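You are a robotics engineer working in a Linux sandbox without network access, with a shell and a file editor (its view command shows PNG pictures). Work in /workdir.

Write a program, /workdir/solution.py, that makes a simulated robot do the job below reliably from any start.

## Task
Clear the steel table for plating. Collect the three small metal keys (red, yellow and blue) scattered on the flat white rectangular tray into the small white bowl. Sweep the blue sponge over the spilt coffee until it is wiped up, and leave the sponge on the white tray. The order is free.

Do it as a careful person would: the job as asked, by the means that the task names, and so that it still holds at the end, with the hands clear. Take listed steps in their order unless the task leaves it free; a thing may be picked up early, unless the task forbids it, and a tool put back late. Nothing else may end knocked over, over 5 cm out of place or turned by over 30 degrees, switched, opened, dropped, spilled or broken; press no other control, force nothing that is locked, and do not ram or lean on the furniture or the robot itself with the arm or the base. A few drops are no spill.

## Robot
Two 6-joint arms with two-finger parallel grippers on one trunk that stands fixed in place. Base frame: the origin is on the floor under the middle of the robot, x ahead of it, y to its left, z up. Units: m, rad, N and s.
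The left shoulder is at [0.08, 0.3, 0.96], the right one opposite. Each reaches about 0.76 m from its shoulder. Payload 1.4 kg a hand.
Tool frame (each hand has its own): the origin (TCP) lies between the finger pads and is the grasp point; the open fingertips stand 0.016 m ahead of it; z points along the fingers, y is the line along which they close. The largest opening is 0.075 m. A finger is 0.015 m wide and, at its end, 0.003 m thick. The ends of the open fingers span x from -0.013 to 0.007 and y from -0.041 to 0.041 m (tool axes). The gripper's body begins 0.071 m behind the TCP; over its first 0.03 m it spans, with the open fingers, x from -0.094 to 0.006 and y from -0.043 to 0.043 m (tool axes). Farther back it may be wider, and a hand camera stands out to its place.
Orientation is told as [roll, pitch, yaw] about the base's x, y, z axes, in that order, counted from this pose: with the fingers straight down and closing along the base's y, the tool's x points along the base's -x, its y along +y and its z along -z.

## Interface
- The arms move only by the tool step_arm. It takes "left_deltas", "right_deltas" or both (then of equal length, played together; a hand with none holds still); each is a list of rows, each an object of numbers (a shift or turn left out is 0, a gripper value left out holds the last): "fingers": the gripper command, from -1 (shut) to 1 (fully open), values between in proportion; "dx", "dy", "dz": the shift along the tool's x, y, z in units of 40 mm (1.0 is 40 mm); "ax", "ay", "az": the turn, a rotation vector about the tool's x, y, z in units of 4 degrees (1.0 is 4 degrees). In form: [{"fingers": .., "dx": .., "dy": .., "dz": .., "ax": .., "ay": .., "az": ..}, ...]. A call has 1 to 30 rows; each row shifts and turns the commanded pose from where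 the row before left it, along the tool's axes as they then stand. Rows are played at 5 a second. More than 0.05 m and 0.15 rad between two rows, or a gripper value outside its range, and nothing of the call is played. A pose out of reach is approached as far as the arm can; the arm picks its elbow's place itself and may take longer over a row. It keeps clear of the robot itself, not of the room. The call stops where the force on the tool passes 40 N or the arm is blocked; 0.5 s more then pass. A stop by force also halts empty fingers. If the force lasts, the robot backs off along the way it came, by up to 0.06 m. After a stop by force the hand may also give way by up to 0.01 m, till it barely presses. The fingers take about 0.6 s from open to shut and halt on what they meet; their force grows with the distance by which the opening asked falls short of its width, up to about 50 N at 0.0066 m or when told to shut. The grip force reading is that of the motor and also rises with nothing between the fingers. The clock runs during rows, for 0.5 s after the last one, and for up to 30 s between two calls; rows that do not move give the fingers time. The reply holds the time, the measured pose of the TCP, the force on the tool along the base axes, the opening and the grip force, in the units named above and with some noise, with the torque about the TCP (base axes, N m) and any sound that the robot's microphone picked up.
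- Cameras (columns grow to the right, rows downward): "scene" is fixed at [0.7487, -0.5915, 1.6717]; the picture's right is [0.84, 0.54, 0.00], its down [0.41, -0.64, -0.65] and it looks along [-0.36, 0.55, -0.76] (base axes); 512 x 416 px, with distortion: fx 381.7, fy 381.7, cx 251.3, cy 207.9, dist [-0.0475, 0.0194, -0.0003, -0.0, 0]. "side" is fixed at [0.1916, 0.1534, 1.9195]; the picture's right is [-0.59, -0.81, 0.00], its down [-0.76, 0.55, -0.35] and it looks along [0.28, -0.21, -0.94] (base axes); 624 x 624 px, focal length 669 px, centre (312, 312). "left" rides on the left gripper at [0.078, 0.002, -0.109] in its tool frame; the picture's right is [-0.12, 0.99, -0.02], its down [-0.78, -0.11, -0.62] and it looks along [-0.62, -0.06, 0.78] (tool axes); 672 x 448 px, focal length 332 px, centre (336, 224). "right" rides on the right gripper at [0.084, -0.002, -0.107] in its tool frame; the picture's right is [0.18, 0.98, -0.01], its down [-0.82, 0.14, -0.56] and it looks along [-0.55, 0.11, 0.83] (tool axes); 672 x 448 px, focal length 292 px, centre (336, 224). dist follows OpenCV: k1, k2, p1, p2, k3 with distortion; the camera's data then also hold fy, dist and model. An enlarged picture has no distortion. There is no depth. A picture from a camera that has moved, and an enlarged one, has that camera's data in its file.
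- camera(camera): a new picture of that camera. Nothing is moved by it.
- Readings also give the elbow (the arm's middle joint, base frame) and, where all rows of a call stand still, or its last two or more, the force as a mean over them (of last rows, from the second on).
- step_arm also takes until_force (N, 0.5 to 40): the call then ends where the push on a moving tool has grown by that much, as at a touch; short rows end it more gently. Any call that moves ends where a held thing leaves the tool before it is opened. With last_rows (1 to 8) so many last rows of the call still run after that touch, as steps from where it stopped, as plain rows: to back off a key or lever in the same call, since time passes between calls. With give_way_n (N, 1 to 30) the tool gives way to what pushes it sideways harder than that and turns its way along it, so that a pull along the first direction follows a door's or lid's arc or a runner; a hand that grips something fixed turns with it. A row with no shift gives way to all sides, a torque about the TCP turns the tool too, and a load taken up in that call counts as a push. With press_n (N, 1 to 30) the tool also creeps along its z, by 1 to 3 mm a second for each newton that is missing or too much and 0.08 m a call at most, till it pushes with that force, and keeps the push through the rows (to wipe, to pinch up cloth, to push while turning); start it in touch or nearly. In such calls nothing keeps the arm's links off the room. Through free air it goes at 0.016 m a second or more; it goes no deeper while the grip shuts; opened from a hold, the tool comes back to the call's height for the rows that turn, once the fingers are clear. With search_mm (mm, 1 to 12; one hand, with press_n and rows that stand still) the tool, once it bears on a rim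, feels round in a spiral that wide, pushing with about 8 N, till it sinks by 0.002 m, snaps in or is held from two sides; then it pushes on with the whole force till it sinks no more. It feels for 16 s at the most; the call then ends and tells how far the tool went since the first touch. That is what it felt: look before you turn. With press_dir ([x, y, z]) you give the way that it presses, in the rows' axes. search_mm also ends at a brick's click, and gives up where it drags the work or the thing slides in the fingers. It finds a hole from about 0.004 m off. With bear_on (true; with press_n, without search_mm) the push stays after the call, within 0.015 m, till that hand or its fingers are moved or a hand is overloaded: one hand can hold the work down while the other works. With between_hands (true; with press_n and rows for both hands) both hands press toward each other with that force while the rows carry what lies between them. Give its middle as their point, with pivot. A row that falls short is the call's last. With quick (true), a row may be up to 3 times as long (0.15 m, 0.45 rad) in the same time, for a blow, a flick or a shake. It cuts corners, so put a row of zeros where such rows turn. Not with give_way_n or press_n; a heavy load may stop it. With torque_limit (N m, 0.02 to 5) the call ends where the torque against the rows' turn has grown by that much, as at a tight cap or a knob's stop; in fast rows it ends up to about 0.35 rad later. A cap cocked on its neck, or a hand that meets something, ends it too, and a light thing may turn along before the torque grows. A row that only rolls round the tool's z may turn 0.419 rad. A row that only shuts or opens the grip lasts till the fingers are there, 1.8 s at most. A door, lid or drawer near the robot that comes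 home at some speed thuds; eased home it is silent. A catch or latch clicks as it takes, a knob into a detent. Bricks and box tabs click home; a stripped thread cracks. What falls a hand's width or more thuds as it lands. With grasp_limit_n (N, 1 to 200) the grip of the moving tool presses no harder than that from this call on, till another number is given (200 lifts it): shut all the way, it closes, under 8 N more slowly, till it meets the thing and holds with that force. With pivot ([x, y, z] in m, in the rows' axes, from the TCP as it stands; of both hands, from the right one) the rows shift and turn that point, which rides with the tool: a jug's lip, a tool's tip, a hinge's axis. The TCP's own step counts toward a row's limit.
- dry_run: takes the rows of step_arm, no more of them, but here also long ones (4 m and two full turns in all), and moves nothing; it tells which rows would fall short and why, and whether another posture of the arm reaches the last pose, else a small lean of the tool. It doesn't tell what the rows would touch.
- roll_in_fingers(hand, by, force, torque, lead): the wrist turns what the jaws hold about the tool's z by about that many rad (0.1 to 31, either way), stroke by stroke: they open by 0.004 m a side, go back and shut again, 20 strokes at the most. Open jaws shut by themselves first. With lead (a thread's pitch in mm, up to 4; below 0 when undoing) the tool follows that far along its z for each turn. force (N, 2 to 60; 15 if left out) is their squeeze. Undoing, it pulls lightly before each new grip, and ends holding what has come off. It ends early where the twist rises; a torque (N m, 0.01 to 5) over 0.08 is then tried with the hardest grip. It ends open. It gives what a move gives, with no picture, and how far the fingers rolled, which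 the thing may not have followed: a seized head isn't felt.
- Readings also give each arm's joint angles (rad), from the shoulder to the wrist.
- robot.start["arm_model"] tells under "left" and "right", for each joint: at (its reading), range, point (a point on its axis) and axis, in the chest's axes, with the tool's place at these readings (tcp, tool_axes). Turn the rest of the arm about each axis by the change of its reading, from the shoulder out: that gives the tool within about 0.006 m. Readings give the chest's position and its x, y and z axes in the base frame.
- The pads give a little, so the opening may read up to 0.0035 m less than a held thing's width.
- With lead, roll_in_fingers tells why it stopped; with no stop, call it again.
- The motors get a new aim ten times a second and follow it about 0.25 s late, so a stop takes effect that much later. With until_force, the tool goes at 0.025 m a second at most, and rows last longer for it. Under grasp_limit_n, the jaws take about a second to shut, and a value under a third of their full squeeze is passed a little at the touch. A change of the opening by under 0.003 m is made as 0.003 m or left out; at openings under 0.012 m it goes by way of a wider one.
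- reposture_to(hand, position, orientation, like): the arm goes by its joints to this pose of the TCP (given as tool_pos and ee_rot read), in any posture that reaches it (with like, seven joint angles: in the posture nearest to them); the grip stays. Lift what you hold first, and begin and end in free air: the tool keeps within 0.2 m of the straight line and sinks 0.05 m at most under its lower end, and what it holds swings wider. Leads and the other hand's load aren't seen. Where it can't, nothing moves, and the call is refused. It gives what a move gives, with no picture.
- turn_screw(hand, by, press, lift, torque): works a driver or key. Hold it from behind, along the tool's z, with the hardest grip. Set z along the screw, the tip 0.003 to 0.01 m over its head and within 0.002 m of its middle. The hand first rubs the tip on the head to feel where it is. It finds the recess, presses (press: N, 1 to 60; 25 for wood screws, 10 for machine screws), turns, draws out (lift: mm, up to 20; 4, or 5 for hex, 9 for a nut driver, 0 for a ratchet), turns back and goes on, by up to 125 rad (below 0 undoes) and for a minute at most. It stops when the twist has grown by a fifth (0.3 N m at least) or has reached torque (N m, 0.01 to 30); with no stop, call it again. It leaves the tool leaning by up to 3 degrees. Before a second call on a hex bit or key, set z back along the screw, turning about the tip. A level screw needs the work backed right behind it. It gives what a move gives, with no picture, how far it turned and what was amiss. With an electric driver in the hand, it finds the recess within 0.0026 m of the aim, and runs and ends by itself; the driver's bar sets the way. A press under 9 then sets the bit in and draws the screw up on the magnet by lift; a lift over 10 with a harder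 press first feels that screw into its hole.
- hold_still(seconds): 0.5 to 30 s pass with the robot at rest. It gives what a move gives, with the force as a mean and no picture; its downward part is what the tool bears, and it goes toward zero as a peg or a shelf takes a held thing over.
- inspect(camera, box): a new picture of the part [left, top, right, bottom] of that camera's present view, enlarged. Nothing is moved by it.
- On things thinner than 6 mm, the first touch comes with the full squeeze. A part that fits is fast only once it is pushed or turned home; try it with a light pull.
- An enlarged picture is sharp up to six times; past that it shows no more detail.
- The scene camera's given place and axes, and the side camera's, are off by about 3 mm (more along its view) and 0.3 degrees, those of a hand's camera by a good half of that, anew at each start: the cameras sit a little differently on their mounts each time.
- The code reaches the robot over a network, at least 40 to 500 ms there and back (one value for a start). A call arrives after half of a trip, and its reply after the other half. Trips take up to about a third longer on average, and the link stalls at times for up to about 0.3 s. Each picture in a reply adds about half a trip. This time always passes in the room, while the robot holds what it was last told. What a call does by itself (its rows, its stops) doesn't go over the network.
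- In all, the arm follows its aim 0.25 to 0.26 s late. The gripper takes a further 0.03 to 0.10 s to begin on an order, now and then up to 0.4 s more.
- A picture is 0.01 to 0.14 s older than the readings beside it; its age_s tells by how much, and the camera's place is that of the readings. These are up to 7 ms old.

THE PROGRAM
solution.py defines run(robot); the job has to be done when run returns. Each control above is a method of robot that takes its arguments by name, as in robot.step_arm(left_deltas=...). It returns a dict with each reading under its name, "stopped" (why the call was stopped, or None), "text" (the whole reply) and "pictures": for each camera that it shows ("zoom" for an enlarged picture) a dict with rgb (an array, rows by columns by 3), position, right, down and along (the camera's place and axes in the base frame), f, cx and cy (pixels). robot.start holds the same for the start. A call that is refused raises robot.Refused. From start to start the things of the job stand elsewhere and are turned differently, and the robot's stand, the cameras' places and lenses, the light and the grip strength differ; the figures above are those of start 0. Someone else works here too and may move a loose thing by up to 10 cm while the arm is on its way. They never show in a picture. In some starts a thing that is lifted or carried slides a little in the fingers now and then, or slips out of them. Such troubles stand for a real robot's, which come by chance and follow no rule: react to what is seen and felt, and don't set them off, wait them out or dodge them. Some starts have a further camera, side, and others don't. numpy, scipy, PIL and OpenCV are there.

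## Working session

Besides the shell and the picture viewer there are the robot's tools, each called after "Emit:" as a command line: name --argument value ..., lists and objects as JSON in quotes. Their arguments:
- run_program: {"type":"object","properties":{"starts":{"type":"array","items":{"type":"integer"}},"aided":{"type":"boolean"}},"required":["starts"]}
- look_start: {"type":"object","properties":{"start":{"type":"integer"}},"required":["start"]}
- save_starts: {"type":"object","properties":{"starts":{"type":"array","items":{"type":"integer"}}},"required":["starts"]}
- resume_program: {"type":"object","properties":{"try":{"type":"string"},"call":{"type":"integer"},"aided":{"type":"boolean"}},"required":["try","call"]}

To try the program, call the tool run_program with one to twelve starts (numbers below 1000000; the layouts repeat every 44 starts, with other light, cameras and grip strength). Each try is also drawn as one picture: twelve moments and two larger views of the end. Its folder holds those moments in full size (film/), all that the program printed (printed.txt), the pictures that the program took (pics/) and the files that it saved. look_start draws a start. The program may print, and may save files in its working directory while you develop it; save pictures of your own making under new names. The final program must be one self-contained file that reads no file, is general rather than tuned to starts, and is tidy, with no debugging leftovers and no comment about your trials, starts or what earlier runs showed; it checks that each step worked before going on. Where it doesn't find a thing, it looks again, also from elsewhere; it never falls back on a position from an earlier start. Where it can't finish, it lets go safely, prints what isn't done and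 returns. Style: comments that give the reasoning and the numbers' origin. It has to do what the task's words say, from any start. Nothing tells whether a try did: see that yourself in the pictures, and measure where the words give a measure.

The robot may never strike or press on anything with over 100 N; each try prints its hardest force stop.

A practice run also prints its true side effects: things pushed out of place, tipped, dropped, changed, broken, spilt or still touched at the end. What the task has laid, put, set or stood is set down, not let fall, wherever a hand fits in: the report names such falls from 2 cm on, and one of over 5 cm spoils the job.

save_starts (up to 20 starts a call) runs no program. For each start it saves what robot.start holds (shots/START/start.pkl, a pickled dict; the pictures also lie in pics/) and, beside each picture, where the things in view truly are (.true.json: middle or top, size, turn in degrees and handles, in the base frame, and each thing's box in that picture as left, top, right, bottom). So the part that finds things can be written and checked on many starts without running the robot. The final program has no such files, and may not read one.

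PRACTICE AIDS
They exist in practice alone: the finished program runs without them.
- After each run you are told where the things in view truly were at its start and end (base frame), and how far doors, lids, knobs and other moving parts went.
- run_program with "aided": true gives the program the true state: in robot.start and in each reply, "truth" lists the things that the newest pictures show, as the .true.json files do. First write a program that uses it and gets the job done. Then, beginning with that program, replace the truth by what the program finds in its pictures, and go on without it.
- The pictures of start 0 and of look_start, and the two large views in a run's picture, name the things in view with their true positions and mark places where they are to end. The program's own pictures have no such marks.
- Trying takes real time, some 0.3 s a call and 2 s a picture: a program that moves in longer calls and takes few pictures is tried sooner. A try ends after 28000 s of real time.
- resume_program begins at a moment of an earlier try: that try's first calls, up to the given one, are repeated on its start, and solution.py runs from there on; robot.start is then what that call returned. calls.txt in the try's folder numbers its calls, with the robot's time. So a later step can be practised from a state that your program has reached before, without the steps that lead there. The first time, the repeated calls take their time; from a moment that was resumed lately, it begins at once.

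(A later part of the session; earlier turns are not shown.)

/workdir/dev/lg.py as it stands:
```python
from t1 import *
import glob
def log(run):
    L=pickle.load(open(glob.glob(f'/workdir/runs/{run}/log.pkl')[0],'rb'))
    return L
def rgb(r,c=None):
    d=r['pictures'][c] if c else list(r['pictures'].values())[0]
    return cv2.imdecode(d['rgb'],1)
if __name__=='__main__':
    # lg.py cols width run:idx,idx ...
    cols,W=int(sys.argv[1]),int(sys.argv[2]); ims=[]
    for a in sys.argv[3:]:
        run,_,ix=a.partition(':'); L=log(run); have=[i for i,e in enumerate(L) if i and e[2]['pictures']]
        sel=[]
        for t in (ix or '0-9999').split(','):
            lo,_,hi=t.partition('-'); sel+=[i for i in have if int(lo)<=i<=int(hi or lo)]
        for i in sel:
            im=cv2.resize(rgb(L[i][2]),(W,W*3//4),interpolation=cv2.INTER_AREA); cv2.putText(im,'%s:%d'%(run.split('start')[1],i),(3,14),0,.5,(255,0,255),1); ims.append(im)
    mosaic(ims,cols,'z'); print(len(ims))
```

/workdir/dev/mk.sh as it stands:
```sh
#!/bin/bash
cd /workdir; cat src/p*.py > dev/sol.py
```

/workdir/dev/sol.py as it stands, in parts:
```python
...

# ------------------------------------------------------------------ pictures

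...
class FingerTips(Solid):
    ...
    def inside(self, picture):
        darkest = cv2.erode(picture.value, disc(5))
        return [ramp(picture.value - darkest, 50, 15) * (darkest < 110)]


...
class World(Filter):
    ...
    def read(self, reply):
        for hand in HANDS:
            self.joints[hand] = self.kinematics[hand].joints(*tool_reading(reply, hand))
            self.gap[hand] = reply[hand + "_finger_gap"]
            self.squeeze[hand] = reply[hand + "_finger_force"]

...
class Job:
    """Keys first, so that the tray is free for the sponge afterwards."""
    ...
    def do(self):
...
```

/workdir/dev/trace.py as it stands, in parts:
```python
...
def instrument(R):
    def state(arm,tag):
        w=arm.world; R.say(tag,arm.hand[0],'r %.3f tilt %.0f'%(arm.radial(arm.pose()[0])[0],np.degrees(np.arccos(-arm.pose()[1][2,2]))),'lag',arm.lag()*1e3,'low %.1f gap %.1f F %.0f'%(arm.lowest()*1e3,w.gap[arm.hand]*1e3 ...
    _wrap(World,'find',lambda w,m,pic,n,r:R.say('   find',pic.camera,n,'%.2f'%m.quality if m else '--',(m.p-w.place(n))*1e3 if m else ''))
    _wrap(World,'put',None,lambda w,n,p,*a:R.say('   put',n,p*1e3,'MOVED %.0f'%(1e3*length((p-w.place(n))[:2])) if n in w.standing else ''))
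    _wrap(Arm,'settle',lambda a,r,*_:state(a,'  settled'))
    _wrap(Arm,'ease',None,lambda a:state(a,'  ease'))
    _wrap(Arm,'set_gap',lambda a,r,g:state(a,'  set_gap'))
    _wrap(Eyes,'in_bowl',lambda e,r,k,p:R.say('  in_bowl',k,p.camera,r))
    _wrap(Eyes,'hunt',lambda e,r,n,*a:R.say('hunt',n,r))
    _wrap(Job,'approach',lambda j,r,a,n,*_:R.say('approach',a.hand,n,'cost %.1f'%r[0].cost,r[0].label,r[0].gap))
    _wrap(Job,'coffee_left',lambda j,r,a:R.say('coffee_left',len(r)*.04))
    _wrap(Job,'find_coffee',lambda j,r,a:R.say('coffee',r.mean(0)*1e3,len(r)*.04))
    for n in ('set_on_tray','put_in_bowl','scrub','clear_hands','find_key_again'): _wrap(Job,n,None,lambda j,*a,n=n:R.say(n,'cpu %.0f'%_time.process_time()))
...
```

Emit:
run_program --starts '[70,71,60,45,52,55,50,65]' --aided true

```text
start 70: the program crashed; ended at 0 s after 0 calls; force stops 0; side effects: none; picture: runs/010_start70/film.png
truly, at the start (base frame, m): van key middle [0.686, 0.059, 0.89], turned -120.0 degrees; soup bowl middle [0.775, -0.274, 0.91], turned -107.0 degrees; gas key middle [0.635, -0.015, 0.89], turned 141.0 degrees; gate key middle [0.646, -0.068, 0.89], turned 130.0 degrees; blue sponge middle [0.531, 0.275, 0.9]; flat white tray middle [0.681, 0.004, 0.888], turned -13.0 degrees; plating table left drawer middle [0.539, -0.257, 0.744], slid to 0.0 (shut 0.0, open 0.4); dinner plate middle [0.495, -0.517, 0.891], turned -117.0 degrees; dinner plate middle [0.495, -0.517, 0.897], turned -117.0 degrees; dinner plate middle [0.495, -0.517, 0.904], turned -117.0 degrees; dinner plate middle [0.495, -0.517, 0.91], turned -117.0 degrees; dinner plate middle [0.495, -0.517, 0.917], turned -117.0 degrees; dinner plate middle [0.495, -0.517, 0.923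], turned -117.0 degrees
truly, at the end (base frame, m): van key middle [0.686, 0.059, 0.89], turned -120.0 degrees; soup bowl middle [0.775, -0.274, 0.91], turned -107.0 degrees; gas key middle [0.635, -0.015, 0.89], turned 141.0 degrees; gate key middle [0.646, -0.068, 0.89], turned 130.0 degrees; blue sponge middle [0.531, 0.275, 0.9]; flat white tray middle [0.681, 0.004, 0.888], turned -13.0 degrees; plating table left drawer middle [0.539, -0.257, 0.744], slid to 0.0 (shut 0.0, open 0.4); dinner plate middle [0.495, -0.517, 0.891], turned -117.0 degrees; dinner plate middle [0.495, -0.517, 0.897], turned -117.0 degrees; dinner plate middle [0.495, -0.517, 0.904], turned -117.0 degrees; dinner plate middle [0.495, -0.517, 0.91], turned -117.0 degrees; dinner plate middle [0.495, -0.517, 0.917], turned -117.0 degrees; dinner plate middle [0.495, -0.517, 0.923], turned -117.0 degrees
truly, parts that move: plating table left drawer slides from 0 (shut) to 400 (open) mm: 0 at the start, 0 to 0 on the way, 0 at the end
Traceback (most recent call last):
  File "solution.py", line 1760, in run
    R=Rec(robot); instrument(R)
                  ~~~~~~~~~~^^^
  File "solution.py", line 1758, in instrument
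    for n in ('set_on_tray','put_in_bowl','scrub','clear_hands','find_key_again'): _wrap(Job,n,None,lambda j,*a,n=n:R.say(n,'cpu %.0f'%_time.process_time()))
                                                                                   ~~~~~^^^^^^^^^^^^^^^^^^^^^^^^^^^^^^^^^^^^^^^^^^^^^^^^^^^^^^^^^^^^^^^^^^^^^
  File "solution.py", line 1738, in _wrap
    f=getattr(cls,name)
AttributeError: type object 'Job' has no attribute 'find_key_again'

start 71: the program crashed; ended at 0 s after 0 calls; force stops 0; side effects: none; picture: runs/010_start71/film.png
truly, at the start (base frame, m): van key middle [0.597, 0.051, 0.887], turned 31.0 degrees; soup bowl middle [0.679, -0.2, 0.907], turned -22.0 degrees; gas key middle [0.671, 0.058, 0.887], turned 3.0 degrees; gate key middle [0.61, 0.113, 0.887], turned 40.0 degrees; blue sponge middle [0.472, 0.362, 0.896]; flat white tray middle [0.647, 0.115, 0.885], turned 19.0 degrees; plating table left drawer middle [0.565, -0.163, 0.74], slid to 0.0 (shut 0.0, open 0.4); dinner plate middle [0.579, -0.486, 0.887], turned -126.0 degrees; dinner plate middle [0.579, -0.486, 0.894], turned -126.0 degrees; dinner plate middle [0.579, -0.486, 0.9], turned -126.0 degrees; dinner plate middle [0.579, -0.486, 0.907], turned -126.0 degrees; dinner plate middle [0.579, -0.486, 0.913], turned -126.0 degrees; dinner plate middle [0.579, -0.486, 0.92], turned -126.0 degrees
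truly, at the end (base frame, m): van key middle [0.597, 0.051, 0.887], turned 31.0 degrees; soup bowl middle [0.679, -0.2, 0.907], turned -22.0 degrees; gas key middle [0.671, 0.058, 0.887], turned 3.0 degrees; gate key middle [0.61, 0.113, 0.887], turned 40.0 degrees; blue sponge middle [0.472, 0.362, 0.896]; flat white tray middle [0.647, 0.115, 0.885], turned 19.0 degrees; plating table left drawer middle [0.565, -0.163, 0.74], slid to 0.0 (shut 0.0, open 0.4); dinner plate middle [0.579, -0.486, 0.887], turned -126.0 degrees; dinner plate middle [0.579, -0.486, 0.894], turned -126.0 degrees; dinner plate middle [0.579, -0.486, 0.9], turned -126.0 degrees; dinner plate middle [0.579, -0.486, 0.907], turned -126.0 degrees; dinner plate middle [0.579, -0.486, 0.913], turned -126.0 degrees; dinner plate middle [0.579, -0.486, 0.92], turned -126.0 degrees
truly, parts that move: plating table left drawer slides from 0 (shut) to 400 (open) mm: 0 at the start, 0 to 0 on the way, 0 at the end
Traceback (most recent call last):
  File "solution.py", line 1760, in run
    R=Rec(robot); instrument(R)
                  ~~~~~~~~~~^^^
  File "solution.py", line 1758, in instrument
    for n in ('set_on_tray','put_in_bowl','scrub','clear_hands','find_key_again'): _wrap(Job,n,None,lambda j,*a,n=n:R.say(n,'cpu %.0f'%_time.process_time()))
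                                                                                   ~~~~~^^^^^^^^^^^^^^^^^^^^^^^^^^^^^^^^^^^^^^^^^^^^^^^^^^^^^^^^^^^^^^^^^^^^^
  File "solution.py", line 1738, in _wrap
    f=getattr(cls,name)
AttributeError: type object 'Job' has no attribute 'find_key_again'

start 60: the program crashed; ended at 0 s after 0 calls; force stops 0; side effects: none; picture: runs/010_start60/film.png
truly, at the start (base frame, m): van key middle [0.645, 0.042, 0.88], turned 91.0 degrees; soup bowl middle [0.714, -0.247, 0.899], turned 22.0 degrees; gas key middle [0.611, -0.065, 0.88], turned -156.0 degrees; gate key middle [0.679, -0.06, 0.88], turned -2.0 degrees; blue sponge middle [0.472, 0.292, 0.889]; flat white tray middle [0.659, -0.003, 0.877], turned 13.0 degrees; plating table left drawer middle [0.565, -0.233, 0.733], slid to 0.0 (shut 0.0, open 0.4); dinner plate middle [0.601, -0.452, 0.886], turned -140.0 degrees; dinner plate middle [0.601, -0.452, 0.893], turned -140.0 degrees; dinner plate middle [0.601, -0.452, 0.88], turned -140.0 degrees; dinner plate middle [0.601, -0.452, 0.899], turned -140.0 degrees; dinner plate middle [0.601, -0.452, 0.906], turned -140.0 degrees; dinner plate middle [0.601, -0.452, 0.912], turned -140.0 degrees; onion middle [0.315, 0.559, 0.536], turned -127.0 degrees
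truly, at the end (base frame, m): van key middle [0.645, 0.042, 0.88], turned 91.0 degrees; soup bowl middle [0.714, -0.247, 0.899], turned 22.0 degrees; gas key middle [0.611, -0.065, 0.88], turned -156.0 degrees; gate key middle [0.679, -0.06, 0.88], turned -2.0 degrees; blue sponge middle [0.472, 0.292, 0.889]; flat white tray middle [0.659, -0.003, 0.877], turned 13.0 degrees; plating table left drawer middle [0.565, -0.233, 0.733], slid to 0.0 (shut 0.0, open 0.4); dinner plate middle [0.601, -0.452, 0.886], turned -140.0 degrees; dinner plate middle [0.601, -0.452, 0.893], turned -140.0 degrees; dinner plate middle [0.601, -0.452, 0.88], turned -140.0 degrees; dinner plate middle [0.601, -0.452, 0.899], turned -140.0 degrees; dinner plate middle [0.601, -0.452, 0.906], turned -140.0 degrees; dinner plate middle [0.601, -0.452, 0.912], turned -140.0 degrees; onion middle [0.315, 0.559, 0.536], turned -127.0 degrees
truly, parts that move: plating table left drawer slides from 0 (shut) to 400 (open) mm: 0 at the start, 0 to 0 on the way, 0 at the end
Traceback (most recent call last):
  File "solution.py", line 1760, in run
    R=Rec(robot); instrument(R)
                  ~~~~~~~~~~^^^
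  File "solution.py", line 1758, in instrument
    for n in ('set_on_tray','put_in_bowl','scrub','clear_hands','find_key_again'): _wrap(Job,n,None,lambda j,*a,n=n:R.say(n,'cpu %.0f'%_time.process_time()))
                                                                                   ~~~~~^^^^^^^^^^^^^^^^^^^^^^^^^^^^^^^^^^^^^^^^^^^^^^^^^^^^^^^^^^^^^^^^^^^^^
  File "solution.py", line 1738, in _wrap
    f=getattr(cls,name)
AttributeError: type object 'Job' has no attribute 'find_key_again'

start 45: the program crashed; ended at 0 s after 0 calls; force stops 0; side effects: none; picture: runs/010_start45/film.png
truly, at the start (base frame, m): van key middle [0.647, -0.034, 0.89], turned -142.0 degrees; soup bowl middle [0.739, -0.336, 0.91], turned -106.0 degrees; gas key middle [0.58, -0.096, 0.89], turned -38.0 degrees; gate key middle [0.622, -0.119, 0.89], turned -6.0 degrees; blue sponge middle [0.545, 0.217, 0.9]; flat white tray middle [0.645, -0.05, 0.888], turned -5.0 degrees; plating table left drawer middle [0.568, -0.315, 0.744], slid to 0.0 (shut 0.0, open 0.4); dinner plate middle [0.524, -0.569, 0.891], turned -81.0 degrees; dinner plate middle [0.524, -0.569, 0.897], turned -81.0 degrees; dinner plate middle [0.524, -0.569, 0.904], turned -81.0 degrees; dinner plate middle [0.524, -0.569, 0.91], turned -81.0 degrees; dinner plate middle [0.524, -0.569, 0.917], turned -81.0 degrees; dinner plate middle [0.524, -0.569, 0.923], turned -81.0 degrees; onion middle [0.432, 0.495, 0.546], turned -132.0 degrees; onion middle [0.526, 0.5, 0.546], turned -171.0 degrees; onion middle [0.429, 0.567, 0.547], turned -79.0 degrees
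truly, at the end (base frame, m): van key middle [0.647, -0.034, 0.89], turned -142.0 degrees; soup bowl middle [0.739, -0.336, 0.91], turned -106.0 degrees; gas key middle [0.58, -0.096, 0.89], turned -38.0 degrees; gate key middle [0.622, -0.119, 0.89], turned -6.0 degrees; blue sponge middle [0.545, 0.217, 0.9]; flat white tray middle [0.645, -0.05, 0.888], turned -5.0 degrees; plating table left drawer middle [0.568, -0.315, 0.744], slid to 0.0 (shut 0.0, open 0.4); dinner plate middle [0.524, -0.569, 0.891], turned -81.0 degrees; dinner plate middle [0.524, -0.569, 0.897], turned -81.0 degrees; dinner plate middle [0.524, -0.569, 0.904], turned -81.0 degrees; dinner plate middle [0.524, -0.569, 0.91], turned -81.0 degrees; dinner plate middle [0.524, -0.569, 0.917], turned -81.0 degrees; dinner plate middle [0.524, -0.569, 0.923], turned -81.0 degrees; onion middle [0.432, 0.495, 0.546], turned -132.0 degrees; onion middle [0.526, 0.5, 0.546], turned -171.0 degrees; onion middle [0.429, 0.567, 0.547], turned -79.0 degrees
truly, parts that move: plating table left drawer slides from 0 (shut) to 400 (open) mm: 0 at the start, 0 to 0 on the way, 0 at the end
Traceback (most recent call last):
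  File "solution.py", line 1760, in run
    R=Rec(robot); instrument(R)
                  ~~~~~~~~~~^^^
  File "solution.py", line 1758, in instrument
    for n in ('set_on_tray','put_in_bowl','scrub','clear_hands','find_key_again'): _wrap(Job,n,None,lambda j,*a,n=n:R.say(n,'cpu %.0f'%_time.process_time()))
                                                                                   ~~~~~^^^^^^^^^^^^^^^^^^^^^^^^^^^^^^^^^^^^^^^^^^^^^^^^^^^^^^^^^^^^^^^^^^^^^
  File "solution.py", line 1738, in _wrap
    f=getattr(cls,name)
AttributeError: type object 'Job' has no attribute 'find_key_again'

start 52: the program crashed; ended at 0 s after 0 calls; force stops 0; side effects: none; picture: runs/010_start52/film.png
truly, at the start (base frame, m): van key middle [0.578, 0.09, 0.879], turned 0.0 degrees; soup bowl middle [0.567, -0.168, 0.899], turned -2.0 degrees; gas key middle [0.626, 0.035, 0.879], turned -10.0 degrees; gate key middle [0.629, 0.142, 0.879], turned -133.0 degrees; blue sponge middle [0.487, 0.353, 0.888]; flat white tray middle [0.639, 0.102, 0.877], turned -3.0 degrees; dinner plate middle [0.581, -0.385, 0.886], turned -104.0 degrees; dinner plate middle [0.581, -0.385, 0.892], turned -104.0 degrees; dinner plate middle [0.581, -0.385, 0.879], turned -104.0 degrees; dinner plate middle [0.581, -0.385, 0.899], turned -104.0 degrees; dinner plate middle [0.581, -0.385, 0.905], turned -104.0 degrees; dinner plate middle [0.581, -0.385, 0.912], turned -104.0 degrees; plating table left drawer middle [0.579, -0.172, 0.732], slid to 0.0 (shut 0.0, open 0.4); fork middle [0.457, -0.676, 0.7], turned -88.0 degrees; plating table right drawer middle [0.538, -0.676, 0.732], slid to 0.077 (shut 0.0, open 0.4); fork middle [0.493, -0.676, 0.7], turned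 -87.0 degrees
truly, at the end (base frame, m): van key middle [0.578, 0.09, 0.879], turned 0.0 degrees; soup bowl middle [0.567, -0.168, 0.899], turned -2.0 degrees; gas key middle [0.626, 0.035, 0.879], turned -10.0 degrees; gate key middle [0.629, 0.142, 0.879], turned -133.0 degrees; blue sponge middle [0.487, 0.353, 0.888]; flat white tray middle [0.639, 0.102, 0.877], turned -3.0 degrees; dinner plate middle [0.581, -0.385, 0.886], turned -104.0 degrees; dinner plate middle [0.581, -0.385, 0.892], turned -104.0 degrees; dinner plate middle [0.581, -0.385, 0.879], turned -104.0 degrees; dinner plate middle [0.581, -0.385, 0.899], turned -104.0 degrees; dinner plate middle [0.581, -0.385, 0.905], turned -104.0 degrees; dinner plate middle [0.581, -0.385, 0.912], turned -104.0 degrees; plating table left drawer middle [0.579, -0.172, 0.732], slid to 0.0 (shut 0.0, open 0.4); fork middle [0.457, -0.676, 0.7], turned -88.0 degrees; plating table right drawer middle [0.538, -0.676, 0.732], slid to 0.077 (shut 0.0, open 0.4); fork middle [0.493, -0.676, 0.7], turned -87.0 degrees
truly, parts that move: plating table left drawer slides from 0 (shut) to 400 (open) mm: 0 at the start, 0 to 0 on the way, 0 at the end; plating table right drawer slides from 0 (shut) to 400 (open) mm: 77 at the start, 77 to 77 on the way, 77 at the end
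Traceback (most recent call last):
  File "solution.py", line 1760, in run
    R=Rec(robot); instrument(R)
                  ~~~~~~~~~~^^^
  File "solution.py", line 1758, in instrument
    for n in ('set_on_tray','put_in_bowl','scrub','clear_hands','find_key_again'): _wrap(Job,n,None,lambda j,*a,n=n:R.say(n,'cpu %.0f'%_time.process_time()))
                                                                                   ~~~~~^^^^^^^^^^^^^^^^^^^^^^^^^^^^^^^^^^^^^^^^^^^^^^^^^^^^^^^^^^^^^^^^^^^^^
  File "solution.py", line 1738, in _wrap
    f=getattr(cls,name)
AttributeError: type object 'Job' has no attribute 'find_key_again'

start 55: the program crashed; ended at 0 s after 0 calls; force stops 0; side effects: none; picture: runs/010_start55/film.png
truly, at the start (base frame, m): van key middle [0.645, -0.067, 0.879], turned -8.0 degrees; soup bowl middle [0.66, -0.238, 0.898], turned 82.0 degrees; gas key middle [0.579, -0.04, 0.879], turned -3.0 degrees; gate key middle [0.628, 0.035, 0.879], turned -169.0 degrees; blue sponge middle [0.501, 0.282, 0.888]; flat white tray middle [0.631, 0.007, 0.876], turned 6.0 degrees; dinner plate middle [0.52, -0.525, 0.885], turned -33.0 degrees; dinner plate middle [0.52, -0.525, 0.892], turned -33.0 degrees; dinner plate middle [0.52, -0.525, 0.879], turned -33.0 degrees; dinner plate middle [0.52, -0.525, 0.898], turned -33.0 degrees; plating table left drawer middle [0.571, -0.246, 0.732], slid to 0.0 (shut 0.0, open 0.4); dinner plate middle [0.52, -0.525, 0.905], turned -33.0 degrees; dinner plate middle [0.52, -0.525, 0.911], turned -33.0 degrees; onion middle [0.372, 0.563, 0.535], turned -133.0 degrees
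truly, at the end (base frame, m): van key middle [0.645, -0.067, 0.879], turned -8.0 degrees; soup bowl middle [0.66, -0.238, 0.898], turned 82.0 degrees; gas key middle [0.579, -0.04, 0.879], turned -3.0 degrees; gate key middle [0.628, 0.035, 0.879], turned -169.0 degrees; blue sponge middle [0.501, 0.282, 0.888]; flat white tray middle [0.631, 0.007, 0.876], turned 6.0 degrees; dinner plate middle [0.52, -0.525, 0.885], turned -33.0 degrees; dinner plate middle [0.52, -0.525, 0.892], turned -33.0 degrees; dinner plate middle [0.52, -0.525, 0.879], turned -33.0 degrees; dinner plate middle [0.52, -0.525, 0.898], turned -33.0 degrees; plating table left drawer middle [0.571, -0.246, 0.732], slid to 0.0 (shut 0.0, open 0.4); dinner plate middle [0.52, -0.525, 0.905], turned -33.0 degrees; dinner plate middle [0.52, -0.525, 0.911], turned -33.0 degrees; onion middle [0.372, 0.563, 0.535], turned -133.0 degrees
truly, parts that move: plating table left drawer slides from 0 (shut) to 400 (open) mm: 0 at the start, 0 to 0 on the way, 0 at the end
Traceback (most recent call last):
  File "solution.py", line 1760, in run
    R=Rec(robot); instrument(R)
                  ~~~~~~~~~~^^^
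  File "solution.py", line 1758, in instrument
    for n in ('set_on_tray','put_in_bowl','scrub','clear_hands','find_key_again'): _wrap(Job,n,None,lambda j,*a,n=n:R.say(n,'cpu %.0f'%_time.process_time()))
                                                                                   ~~~~~^^^^^^^^^^^^^^^^^^^^^^^^^^^^^^^^^^^^^^^^^^^^^^^^^^^^^^^^^^^^^^^^^^^^^
  File "solution.py", line 1738, in _wrap
    f=getattr(cls,name)
AttributeError: type object 'Job' has no attribute 'find_key_again'

start 50: the program crashed; ended at 0 s after 0 calls; force stops 0; side effects: none; picture: runs/010_start50/film.png
truly, at the start (base frame, m): van key middle [0.643, -0.042, 0.886], turned 25.0 degrees; soup bowl middle [0.723, -0.205, 0.905], turned -77.0 degrees; gas key middle [0.697, -0.049, 0.886], turned 7.0 degrees; gate key middle [0.658, 0.052, 0.886], turned -135.0 degrees; blue sponge middle [0.493, 0.304, 0.895]; flat white tray middle [0.689, 0.018, 0.883], turned 14.0 degrees; dinner plate middle [0.558, -0.468, 0.886], turned -80.0 degrees; dinner plate middle [0.558, -0.468, 0.892], turned -80.0 degrees; dinner plate middle [0.558, -0.468, 0.899], turned -80.0 degrees; dinner plate middle [0.558, -0.468, 0.905], turned -80.0 degrees; dinner plate middle [0.558, -0.468, 0.912], turned -80.0 degrees; dinner plate middle [0.558, -0.468, 0.918], turned -80.0 degrees; plating table left drawer middle [0.572, -0.222, 0.739], slid to 0.0 (shut 0.0, open 0.4)
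truly, at the end (base frame, m): van key middle [0.643, -0.042, 0.886], turned 25.0 degrees; soup bowl middle [0.723, -0.205, 0.905], turned -77.0 degrees; gas key middle [0.697, -0.049, 0.886], turned 7.0 degrees; gate key middle [0.658, 0.052, 0.886], turned -135.0 degrees; blue sponge middle [0.493, 0.304, 0.895]; flat white tray middle [0.689, 0.018, 0.883], turned 14.0 degrees; dinner plate middle [0.558, -0.468, 0.886], turned -80.0 degrees; dinner plate middle [0.558, -0.468, 0.892], turned -80.0 degrees; dinner plate middle [0.558, -0.468, 0.899], turned -80.0 degrees; dinner plate middle [0.558, -0.468, 0.905], turned -80.0 degrees; dinner plate middle [0.558, -0.468, 0.912], turned -80.0 degrees; dinner plate middle [0.558, -0.468, 0.918], turned -80.0 degrees; plating table left drawer middle [0.572, -0.222, 0.739], slid to 0.0 (shut 0.0, open 0.4)
truly, parts that move: plating table left drawer slides from 0 (shut) to 400 (open) mm: 0 at the start, 0 to 0 on the way, 0 at the end
Traceback (most recent call last):
  File "solution.py", line 1760, in run
    R=Rec(robot); instrument(R)
                  ~~~~~~~~~~^^^
  File "solution.py", line 1758, in instrument
    for n in ('set_on_tray','put_in_bowl','scrub','clear_hands','find_key_again'): _wrap(Job,n,None,lambda j,*a,n=n:R.say(n,'cpu %.0f'%_time.process_time()))
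                                                                                   ~~~~~^^^^^^^^^^^^^^^^^^^^^^^^^^^^^^^^^^^^^^^^^^^^^^^^^^^^^^^^^^^^^^^^^^^^^
  File "solution.py", line 1738, in _wrap
    f=getattr(cls,name)
AttributeError: type object 'Job' has no attribute 'find_key_again'

start 65: the program crashed; ended at 0 s after 0 calls; force stops 0; side effects: none; picture: runs/010_start65/film.png
truly, at the start (base frame, m): van key middle [0.636, -0.057, 0.895], turned 5.0 degrees; soup bowl middle [0.716, -0.258, 0.915], turned -31.0 degrees; gas key middle [0.592, -0.054, 0.895], turned 10.0 degrees; gate key middle [0.624, 0.048, 0.895], turned 10.0 degrees; blue sponge middle [0.464, 0.295, 0.904]; flat white tray middle [0.634, 0.011, 0.893], turned 10.0 degrees; plating table left drawer middle [0.569, -0.227, 0.748], slid to 0.0 (shut 0.0, open 0.4); dinner plate middle [0.634, -0.498, 0.895], turned -131.0 degrees; dinner plate middle [0.634, -0.498, 0.902], turned -131.0 degrees; dinner plate middle [0.634, -0.498, 0.908], turned -131.0 degrees; dinner plate middle [0.634, -0.498, 0.915], turned -131.0 degrees; dinner plate middle [0.634, -0.498, 0.921], turned -131.0 degrees; dinner plate middle [0.634, -0.498, 0.928], turned -131.0 degrees; onion middle [0.298, 0.569, 0.551], turned -130.0 degrees
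truly, at the end (base frame, m): van key middle [0.636, -0.057, 0.895], turned 5.0 degrees; soup bowl middle [0.716, -0.258, 0.915], turned -31.0 degrees; gas key middle [0.592, -0.054, 0.895], turned 10.0 degrees; gate key middle [0.624, 0.048, 0.895], turned 10.0 degrees; blue sponge middle [0.464, 0.295, 0.904]; flat white tray middle [0.634, 0.011, 0.893], turned 10.0 degrees; plating table left drawer middle [0.569, -0.227, 0.748], slid to 0.0 (shut 0.0, open 0.4); dinner plate middle [0.634, -0.498, 0.895], turned -131.0 degrees; dinner plate middle [0.634, -0.498, 0.902], turned -131.0 degrees; dinner plate middle [0.634, -0.498, 0.908], turned -131.0 degrees; dinner plate middle [0.634, -0.498, 0.915], turned -131.0 degrees; dinner plate middle [0.634, -0.498, 0.921], turned -131.0 degrees; dinner plate middle [0.634, -0.498, 0.928], turned -131.0 degrees; onion middle [0.298, 0.569, 0.551], turned -130.0 degrees
truly, parts that move: plating table left drawer slides from 0 (shut) to 400 (open) mm: 0 at the start, 0 to 0 on the way, 0 at the end
Traceback (most recent call last):
  File "solution.py", line 1760, in run
    R=Rec(robot); instrument(R)
                  ~~~~~~~~~~^^^
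  File "solution.py", line 1758, in instrument
    for n in ('set_on_tray','put_in_bowl','scrub','clear_hands','find_key_again'): _wrap(Job,n,None,lambda j,*a,n=n:R.say(n,'cpu %.0f'%_time.process_time()))
                                                                                   ~~~~~^^^^^^^^^^^^^^^^^^^^^^^^^^^^^^^^^^^^^^^^^^^^^^^^^^^^^^^^^^^^^^^^^^^^^
  File "solution.py", line 1738, in _wrap
    f=getattr(cls,name)
AttributeError: type object 'Job' has no attribute 'find_key_again'
```

```bash
cd /workdir; sed -i "s/'find_key_again'/'locate_keys','drag_key','put_back','review'/" dev/trace.py; sed -i "s/    _wrap(Arm,'ease',None,lambda a:state(a,'  ease'))/    _wrap(Arm,'touch_down',lambda a,r,g:state(a,'  touch %.1f'%(r*1e3)))/" dev/trace.py
cat > dev/build.sh <<'E'
#!/bin/bash
cd /workdir; dev/mk.sh; cat dev/sol.py dev/harness.py "$@" > solution.py
python -c "import runpy; runpy.run_path('solution.py')['instrument'](None); print('built')"; python -m pyflakes solution.py 2>/dev/null
E
dev/build.sh dev/trace.py dev/exp_grip.py; python -m pyflakes --version
```

```text
built
python3.13: No module named pyflakes
```

Emit:
run_program --starts '[70]' --aided true

```text
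start 70: the program ran to its end; ended at 25 s after 17 calls; force stops 0; side effects: none; picture: runs/011_start70/film.png
truly, at the start (base frame, m): van key middle [0.686, 0.059, 0.89], turned -120.0 degrees; soup bowl middle [0.775, -0.274, 0.91], turned -107.0 degrees; gas key middle [0.635, -0.015, 0.89], turned 141.0 degrees; gate key middle [0.646, -0.068, 0.89], turned 130.0 degrees; blue sponge middle [0.531, 0.275, 0.9]; flat white tray middle [0.681, 0.004, 0.888], turned -13.0 degrees; plating table left drawer middle [0.539, -0.257, 0.744], slid to 0.0 (shut 0.0, open 0.4); dinner plate middle [0.495, -0.517, 0.891], turned -117.0 degrees; dinner plate middle [0.495, -0.517, 0.897], turned -117.0 degrees; dinner plate middle [0.495, -0.517, 0.904], turned -117.0 degrees; dinner plate middle [0.495, -0.517, 0.91], turned -117.0 degrees; dinner plate middle [0.495, -0.517, 0.917], turned -117.0 degrees; dinner plate middle [0.495, -0.517, 0.923], turned -117.0 degrees
truly, at the end (base frame, m): van key middle [0.686, 0.059, 0.89], turned -120.0 degrees; soup bowl middle [0.775, -0.274, 0.91], turned -107.0 degrees; gas key middle [0.635, -0.015, 0.89], turned 141.0 degrees; gate key middle [0.646, -0.068, 0.89], turned 130.0 degrees; blue sponge middle [0.531, 0.275, 0.9]; flat white tray middle [0.681, 0.004, 0.888], turned -13.0 degrees; plating table left drawer middle [0.539, -0.257, 0.744], slid to 0.0 (shut 0.0, open 0.4)
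truly, parts that move: plating table left drawer slides from 0 (shut) to 400 (open) mm: 0 at the start, 0 to 0 on the way, 0 at the end
    return bound(*args, **kwds)
ValueError: invalid entry in choice array
```

```bash
cd /workdir; sed -i 's/return \[ramp(picture.value - darkest, 50, 15) \* (darkest < 110)\]/return [ramp(picture.value - darkest, 50, 15) * (darkest < 110)] * 2/' src/p2_vision.py; dev/mk.sh; cd dev; cat > replay.py <<'E'
# replays a log into the current program as long as the kinds of calls agree
from lg import *
import sol, traceback
exec(open('trace.py').read().split('def run')[0]); _time=time
class End(Exception): pass
class Rep:
    class Refused(Exception): pass
    def __init__(s,L,lo,hi): s.L=L; s.i=0; s.lo=lo; s.hi=hi; s.start=s.get()
    def get(s):
        r=dict(s.L[s.i][2]); r['pictures']={c:dict(d,rgb=cv2.imdecode(d['rgb'],1)) for c,d in r['pictures'].items()}; return r
    def say(s,*a):
        if s.i>=s.lo: print(s.i,*a)
    def __getattr__(s,n):
        def call(**k):
            s.i+=1
            if s.i>s.hi or s.i>=len(s.L) or s.L[s.i][0]!=n or s.L[s.i][1].get('camera')!=k.get('camera'): raise End(s.i,n)
            return s.get()
        return call
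def replay(run,lo,hi):
    R=Rep(log(run),lo,hi); instrument(R); J=Job(R)
    try: J.do()
    except End as e: print('end',e)
    return J
if __name__=='__main__': replay(sys.argv[1],int(sys.argv[2]),int(sys.argv[3]))
E
python replay.py 008_start0 15 30; cd ..; dev/build.sh dev/trace.py dev/exp_grip.py
```

```text
16    find scene yellow key 1.00 [-0.1  0.0 -0.1]
17    find right yellow key 1.00 [3.7 9.6 9.6]
17    find right red key 1.00 [-2.2 -0.2 -0.1]
17    find right blue key 0.63 [2.9 2.6 0.5]
17    find right tray 0.82 [-1.2 -0.3  0.1]
17    find right bowl -- 
end (19, 'camera')
built
```

Emit:
run_program --starts '[70,71,60,45,52,55,65]' --aided true

```text
start 70: the program ran to its end; ended at 234 s after 129 calls; force stops 0; side effects: none; picture: runs/012_start70/film.png
truly, at the start (base frame, m): van key middle [0.686, 0.059, 0.89], turned -120.0 degrees; soup bowl middle [0.775, -0.274, 0.91], turned -107.0 degrees; gas key middle [0.635, -0.015, 0.89], turned 141.0 degrees; gate key middle [0.646, -0.068, 0.89], turned 130.0 degrees; blue sponge middle [0.531, 0.275, 0.9]; flat white tray middle [0.681, 0.004, 0.888], turned -13.0 degrees; plating table left drawer middle [0.539, -0.257, 0.744], slid to 0.0 (shut 0.0, open 0.4); dinner plate middle [0.495, -0.517, 0.891], turned -117.0 degrees; dinner plate middle [0.495, -0.517, 0.897], turned -117.0 degrees; dinner plate middle [0.495, -0.517, 0.904], turned -117.0 degrees; dinner plate middle [0.495, -0.517, 0.91], turned -117.0 degrees; dinner plate middle [0.495, -0.517, 0.917], turned -117.0 degrees; dinner plate middle [0.495, -0.517, 0.923], turned -117.0 degrees
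truly, at the end (base frame, m): van key middle [0.687, 0.059, 0.89], turned -119.0 degrees; soup bowl middle [0.775, -0.274, 0.91], turned -107.0 degrees; gas key middle [0.623, 0.022, 0.89], turned 143.0 degrees; gate key middle [0.66, -0.064, 0.89], turned 129.0 degrees; blue sponge middle [0.531, 0.275, 0.9]; flat white tray middle [0.689, 0.007, 0.888], turned -12.0 degrees; dinner plate middle [0.495, -0.517, 0.923], turned -117.0 degrees; dinner plate middle [0.495, -0.517, 0.917], turned -117.0 degrees; dinner plate middle [0.495, -0.517, 0.91], turned -117.0 degrees; dinner plate middle [0.495, -0.517, 0.904], turned -117.0 degrees; dinner plate middle [0.495, -0.517, 0.897], turned -117.0 degrees; dinner plate middle [0.495, -0.517, 0.891], turned -117.0 degrees; plating table left drawer middle [0.539, -0.257, 0.744], slid to 0.0 (shut 0.0, open 0.4)
truly, parts that move: plating table left drawer slides from 0 (shut) to 400 (open) mm: 0 at the start, 0 to 0 on the way, 0 at the end
drag r0.716 want 40 key 6 tray 0 | drag r0.698 want 30 key 1 tray 0 | g15 t43 6.7 6.7 ok | g14 t40 6.7 6.7 ok | g11 t40 7.4 7.4 ok | g16 t40 7.4 7.4 ok | tray 9 | ['scene', 'side']

start 71: the program ran to its end; ended at 351 s after 177 calls; force stops 0; side effects: none; picture: runs/012_start71/film.png
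truly, at the start (base frame, m): van key middle [0.597, 0.051, 0.887], turned 31.0 degrees; soup bowl middle [0.679, -0.2, 0.907], turned -22.0 degrees; gas key middle [0.671, 0.058, 0.887], turned 3.0 degrees; gate key middle [0.61, 0.113, 0.887], turned 40.0 degrees; blue sponge middle [0.472, 0.362, 0.896]; flat white tray middle [0.647, 0.115, 0.885], turned 19.0 degrees; plating table left drawer middle [0.565, -0.163, 0.74], slid to 0.0 (shut 0.0, open 0.4); dinner plate middle [0.579, -0.486, 0.887], turned -126.0 degrees; dinner plate middle [0.579, -0.486, 0.894], turned -126.0 degrees; dinner plate middle [0.579, -0.486, 0.9], turned -126.0 degrees; dinner plate middle [0.579, -0.486, 0.907], turned -126.0 degrees; dinner plate middle [0.579, -0.486, 0.913], turned -126.0 degrees; dinner plate middle [0.579, -0.486, 0.92], turned -126.0 degrees
truly, at the end (base frame, m): van key middle [0.617, 0.062, 0.887], turned 38.0 degrees; soup bowl middle [0.679, -0.2, 0.907], turned -22.0 degrees; gas key middle [0.672, 0.054, 0.887], turned 5.0 degrees; gate key middle [0.608, 0.171, 0.887], turned 42.0 degrees; blue sponge middle [0.472, 0.362, 0.896]; flat white tray middle [0.646, 0.111, 0.885], turned 20.0 degrees; dinner plate middle [0.579, -0.486, 0.92], turned -126.0 degrees; dinner plate middle [0.579, -0.486, 0.913], turned -126.0 degrees; dinner plate middle [0.579, -0.486, 0.907], turned -126.0 degrees; dinner plate middle [0.579, -0.486, 0.9], turned -126.0 degrees; dinner plate middle [0.579, -0.486, 0.894], turned -126.0 degrees; dinner plate middle [0.579, -0.486, 0.887], turned -126.0 degrees; plating table left drawer middle [0.565, -0.163, 0.74], slid to 0.0 (shut 0.0, open 0.4)
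truly, parts that move: plating table left drawer slides from 0 (shut) to 400 (open) mm: 0 at the start, 0 to 0 on the way, 0 at the end
Setback: the left arm stopped in row 5 (left hand): the held thing left the tool; the commanded pose is now the measured one.
drag r0.702 want 30 key 0 tray 0 | drag r0.691 want 20 key 10 tray 9 | g13 t45 45.2 44.9 ok | g15 t35 7.5 | g9 t45 51.3 51.3 ok | g14 t30 6.8 6.8 ok | g12 t43 43.9 43.9 ok | g16 t35 7.5 7.5 ok | tray 6 | ['scene', 'side']

start 60: the program ran to its end; ended at 335 s after 175 calls; force stops 0; side effects: none; picture: runs/012_start60/film.png
truly, at the start (base frame, m): van key middle [0.645, 0.042, 0.88], turned 91.0 degrees; soup bowl middle [0.714, -0.247, 0.899], turned 22.0 degrees; gas key middle [0.611, -0.065, 0.88], turned -156.0 degrees; gate key middle [0.679, -0.06, 0.88], turned -2.0 degrees; blue sponge middle [0.472, 0.292, 0.889]; flat white tray middle [0.659, -0.003, 0.877], turned 13.0 degrees; plating table left drawer middle [0.565, -0.233, 0.733], slid to 0.0 (shut 0.0, open 0.4); dinner plate middle [0.601, -0.452, 0.886], turned -140.0 degrees; dinner plate middle [0.601, -0.452, 0.893], turned -140.0 degrees; dinner plate middle [0.601, -0.452, 0.88], turned -140.0 degrees; dinner plate middle [0.601, -0.452, 0.899], turned -140.0 degrees; dinner plate middle [0.601, -0.452, 0.906], turned -140.0 degrees; dinner plate middle [0.601, -0.452, 0.912], turned -140.0 degrees; onion middle [0.315, 0.559, 0.536], turned -127.0 degrees
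truly, at the end (base frame, m): van key middle [0.606, 0.069, 0.88], turned 70.0 degrees; soup bowl middle [0.714, -0.247, 0.899], turned 22.0 degrees; gas key middle [0.627, -0.065, 0.88], turned -141.0 degrees; gate key middle [0.691, -0.057, 0.88], turned -8.0 degrees; blue sponge middle [0.472, 0.292, 0.889]; flat white tray middle [0.667, -0.004, 0.877], turned 13.0 degrees; dinner plate middle [0.601, -0.452, 0.912], turned -140.0 degrees; dinner plate middle [0.601, -0.452, 0.906], turned -140.0 degrees; dinner plate middle [0.601, -0.452, 0.899], turned -140.0 degrees; dinner plate middle [0.601, -0.452, 0.893], turned -140.0 degrees; dinner plate middle [0.601, -0.452, 0.886], turned -140.0 degrees; dinner plate middle [0.601, -0.452, 0.88], turned -140.0 degrees; plating table left drawer middle [0.565, -0.233, 0.733], slid to 0.0 (shut 0.0, open 0.4)
truly, parts that move: plating table left drawer slides from 0 (shut) to 400 (open) mm: 0 at the start, 0 to 0 on the way, 0 at the end
Setback: the left arm stopped in row 8 (left hand): the held thing left the tool; the commanded pose is now the measured one.
drag r0.727 want 50 key 3 tray 1 | drag r0.696 want 60 key 3 tray 1 | g12 t38 43.9 43.9 ok | g9 t45 51.4 51.4 ok | g12 t45 50.6 50.6 ok | g14 t40 7.7 7.7 ok | g10 t38 51.4 51.4 ok | g11 t38 7.4 | tray 10 | ['scene', 'side']

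start 45: the program ran to its end; ended at 263 s after 174 calls; force stops 0; side effects: none; picture: runs/012_start45/film.png
truly, at the start (base frame, m): van key middle [0.647, -0.034, 0.89], turned -142.0 degrees; soup bowl middle [0.739, -0.336, 0.91], turned -106.0 degrees; gas key middle [0.58, -0.096, 0.89], turned -38.0 degrees; gate key middle [0.622, -0.119, 0.89], turned -6.0 degrees; blue sponge middle [0.545, 0.217, 0.9]; flat white tray middle [0.645, -0.05, 0.888], turned -5.0 degrees; plating table left drawer middle [0.568, -0.315, 0.744], slid to 0.0 (shut 0.0, open 0.4); dinner plate middle [0.524, -0.569, 0.891], turned -81.0 degrees; dinner plate middle [0.524, -0.569, 0.897], turned -81.0 degrees; dinner plate middle [0.524, -0.569, 0.904], turned -81.0 degrees; dinner plate middle [0.524, -0.569, 0.91], turned -81.0 degrees; dinner plate middle [0.524, -0.569, 0.917], turned -81.0 degrees; dinner plate middle [0.524, -0.569, 0.923], turned -81.0 degrees; onion middle [0.432, 0.495, 0.546], turned -132.0 degrees; onion middle [0.526, 0.5, 0.546], turned -171.0 degrees; onion middle [0.429, 0.567, 0.547], turned -79.0 degrees
truly, at the end (base frame, m): van key middle [0.655, -0.028, 0.89], turned -159.0 degrees; soup bowl middle [0.739, -0.336, 0.91], turned -106.0 degrees; gas key middle [0.583, -0.082, 0.89], turned -20.0 degrees; gate key middle [0.62, -0.112, 0.89], turned -4.0 degrees; blue sponge middle [0.545, 0.217, 0.9]; flat white tray middle [0.641, -0.042, 0.888], turned -3.0 degrees; dinner plate middle [0.524, -0.569, 0.923], turned -81.0 degrees; dinner plate middle [0.524, -0.569, 0.917], turned -81.0 degrees; dinner plate middle [0.524, -0.569, 0.91], turned -81.0 degrees; dinner plate middle [0.524, -0.569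, 0.904], turned -81.0 degrees; dinner plate middle [0.524, -0.569, 0.897], turned -81.0 degrees; dinner plate middle [0.524, -0.569, 0.891], turned -81.0 degrees; plating table left drawer middle [0.568, -0.315, 0.744], slid to 0.0 (shut 0.0, open 0.4)
truly, parts that move: plating table left drawer slides from 0 (shut) to 400 (open) mm: 0 at the start, 0 to 0 on the way, 0 at the end
drag r0.713 want 30 key 0 tray 0 | drag r0.660 want 60 key 4 tray 8 | g9 t35 51.6 51.6 ok | g18 t43 43.6 43.6 ok | g13 t43 43.6 43.6 ok | g16 t38 6.8 6.8 ok | g12 t28 43.6 43.6 ok | g11 t40 7.6 7.6 ok | tray 3 | ['scene', 'side']

start 52: the program ran to its end; ended at 263 s after 168 calls; force stops 0; side effects: none; picture: runs/012_start52/film.png
truly, at the start (base frame, m): van key middle [0.578, 0.09, 0.879], turned 0.0 degrees; soup bowl middle [0.567, -0.168, 0.899], turned -2.0 degrees; gas key middle [0.626, 0.035, 0.879], turned -10.0 degrees; gate key middle [0.629, 0.142, 0.879], turned -133.0 degrees; blue sponge middle [0.487, 0.353, 0.888]; flat white tray middle [0.639, 0.102, 0.877], turned -3.0 degrees; dinner plate middle [0.581, -0.385, 0.886], turned -104.0 degrees; dinner plate middle [0.581, -0.385, 0.892], turned -104.0 degrees; dinner plate middle [0.581, -0.385, 0.879], turned -104.0 degrees; dinner plate middle [0.581, -0.385, 0.899], turned -104.0 degrees; dinner plate middle [0.581, -0.385, 0.905], turned -104.0 degrees; dinner plate middle [0.581, -0.385, 0.912], turned -104.0 degrees; plating table left drawer middle [0.579, -0.172, 0.732], slid to 0.0 (shut 0.0, open 0.4); fork middle [0.457, -0.676, 0.7], turned -88.0 degrees; plating table right drawer middle [0.538, -0.676, 0.732], slid to 0.077 (shut 0.0, open 0.4); fork middle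 [0.493, -0.676, 0.7], turned -87.0 degrees
truly, at the end (base frame, m): van key middle [0.61, 0.074, 0.879], turned -33.0 degrees; soup bowl middle [0.567, -0.168, 0.899], turned -2.0 degrees; gas key middle [0.67, 0.025, 0.879], turned 1.0 degrees; gate key middle [0.639, 0.133, 0.879], turned -132.0 degrees; blue sponge middle [0.487, 0.353, 0.888]; flat white tray middle [0.645, 0.101, 0.877], turned -3.0 degrees; dinner plate middle [0.581, -0.385, 0.912], turned -104.0 degrees; dinner plate middle [0.581, -0.385, 0.905], turned -104.0 degrees; dinner plate middle [0.581, -0.385, 0.899], turned -104.0 degrees; dinner plate middle [0.581, -0.385, 0.892], turned -104.0 degrees; dinner plate middle [0.581, -0.385, 0.886], turned -104.0 degrees; dinner plate middle [0.581, -0.385, 0.879], turned -104.0 degrees; plating table left drawer middle [0.579, -0.172, 0.732], slid to 0.0 (shut 0.0, open 0.4)
truly, parts that move: plating table left drawer slides from 0 (shut) to 400 (open) mm: 0 at the start, 0 to 0 on the way, 0 at the end; plating table right drawer slides from 0 (shut) to 400 (open) mm: 77 at the start, 77 to 77 on the way, 77 at the end
Setback: the right arm stopped in row 5 (right hand): the held thing left the tool; the commanded pose is now the measured one.
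Setback: the fingers missed the blue key.
drag r0.719 want 50 key 4 tray 0 | drag r0.647 want 20 key 5 tray 0 | g12 t35 43.7 43.7 ok | g12 t43 43.7 43.7 ok | g9 t45 | g0 t35 26.6 26.6 ok | g16 t43 | g17 t35 43.7 43.7 ok | tray 6 | ['scene', 'side']

start 55: the program ran to its end; ended at 274 s after 163 calls; force stops 0; side effects: none; picture: runs/012_start55/film.png
truly, at the start (base frame, m): van key middle [0.645, -0.067, 0.879], turned -8.0 degrees; soup bowl middle [0.66, -0.238, 0.898], turned 82.0 degrees; gas key middle [0.579, -0.04, 0.879], turned -3.0 degrees; gate key middle [0.628, 0.035, 0.879], turned -169.0 degrees; blue sponge middle [0.501, 0.282, 0.888]; flat white tray middle [0.631, 0.007, 0.876], turned 6.0 degrees; dinner plate middle [0.52, -0.525, 0.885], turned -33.0 degrees; dinner plate middle [0.52, -0.525, 0.892], turned -33.0 degrees; dinner plate middle [0.52, -0.525, 0.879], turned -33.0 degrees; dinner plate middle [0.52, -0.525, 0.898], turned -33.0 degrees; plating table left drawer middle [0.571, -0.246, 0.732], slid to 0.0 (shut 0.0, open 0.4); dinner plate middle [0.52, -0.525, 0.905], turned -33.0 degrees; dinner plate middle [0.52, -0.525, 0.911], turned -33.0 degrees; onion middle [0.372, 0.563, 0.535], turned -133.0 degrees
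truly, at the end (base frame, m): van key middle [0.65, -0.065, 0.879], turned -9.0 degrees; soup bowl middle [0.66, -0.238, 0.898], turned 82.0 degrees; gas key middle [0.596, -0.037, 0.879], turned -35.0 degrees; gate key middle [0.62, 0.014, 0.879], turned -155.0 degrees; blue sponge middle [0.501, 0.282, 0.888]; flat white tray middle [0.637, 0.009, 0.876], turned 6.0 degrees; dinner plate middle [0.52, -0.525, 0.911], turned -33.0 degrees; dinner plate middle [0.52, -0.525, 0.905], turned -33.0 degrees; dinner plate middle [0.52, -0.525, 0.898], turned -33.0 degrees; dinner plate middle [0.52, -0.525, 0.892], turned -33.0 degrees; dinner plate middle [0.52, -0.525, 0.885], turned -33.0 degrees; dinner plate middle [0.52, -0.525, 0.879], turned -33.0 degrees; plating table left drawer middle [0.571, -0.246, 0.732], slid to 0.0 (shut 0.0, open 0.4)
truly, parts that move: plating table left drawer slides from 0 (shut) to 400 (open) mm: 0 at the start, 0 to 0 on the way, 0 at the end
drag r0.701 want 30 key 1 tray 0 | drag r0.671 want 40 key 22 tray 0 | g10 t38 51.3 51.3 ok | g3 t35 26.9 26.9 ok | g13 t43 43.9 43.9 ok | g12 t43 44.2 44.2 ok | g11 t38 6.8 6.8 ok | g9 t35 51.3 51.3 ok | tray 6 | ['scene', 'side']

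start 65: the program ran to its end; ended at 267 s after 159 calls; force stops 0; side effects: none; picture: runs/012_start65/film.png
truly, at the start (base frame, m): van key middle [0.636, -0.057, 0.895], turned 5.0 degrees; soup bowl middle [0.716, -0.258, 0.915], turned -31.0 degrees; gas key middle [0.592, -0.054, 0.895], turned 10.0 degrees; gate key middle [0.624, 0.048, 0.895], turned 10.0 degrees; blue sponge middle [0.464, 0.295, 0.904]; flat white tray middle [0.634, 0.011, 0.893], turned 10.0 degrees; plating table left drawer middle [0.569, -0.227, 0.748], slid to 0.0 (shut 0.0, open 0.4); dinner plate middle [0.634, -0.498, 0.895], turned -131.0 degrees; dinner plate middle [0.634, -0.498, 0.902], turned -131.0 degrees; dinner plate middle [0.634, -0.498, 0.908], turned -131.0 degrees; dinner plate middle [0.634, -0.498, 0.915], turned -131.0 degrees; dinner plate middle [0.634, -0.498, 0.921], turned -131.0 degrees; dinner plate middle [0.634, -0.498, 0.928], turned -131.0 degrees; onion middle [0.298, 0.569, 0.551], turned -130.0 degrees
truly, at the end (base frame, m): van key middle [0.648, -0.056, 0.895], turned 5.0 degrees; soup bowl middle [0.716, -0.258, 0.915], turned -31.0 degrees; gas key middle [0.607, -0.033, 0.895], turned 9.0 degrees; gate key middle [0.61, 0.05, 0.895], turned 32.0 degrees; blue sponge middle [0.464, 0.295, 0.904]; flat white tray middle [0.637, 0.008, 0.893], turned 10.0 degrees; plating table left drawer middle [0.569, -0.227, 0.748], slid to 0.0 (shut 0.0, open 0.4); dinner plate middle [0.634, -0.498, 0.928], turned -131.0 degrees; dinner plate middle [0.634, -0.498, 0.921], turned -131.0 degrees; dinner plate middle [0.634, -0.498, 0.915], turned -131.0 degrees; dinner plate middle [0.634, -0.498, 0.908], turned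 -131.0 degrees; dinner plate middle [0.634, -0.498, 0.902], turned -131.0 degrees; dinner plate middle [0.634, -0.498, 0.895], turned -131.0 degrees
truly, parts that move: plating table left drawer slides from 0 (shut) to 400 (open) mm: 0 at the start, 0 to 0 on the way, 0 at the end
Setback: the fingers missed the yellow key.
drag r0.687 want 20 key 1 tray 0 | drag r0.660 want 50 key 24 tray 0 | g13 t38 43.7 43.7 ok | g15 t40 7.4 7.4 ok | g11 t40 7.4 7.4 ok | g12 t38 43.7 43.7 ok | g17 t38 43.7 43.7 ok | g12 t38 | tray 4 | ['scene', 'side']
```

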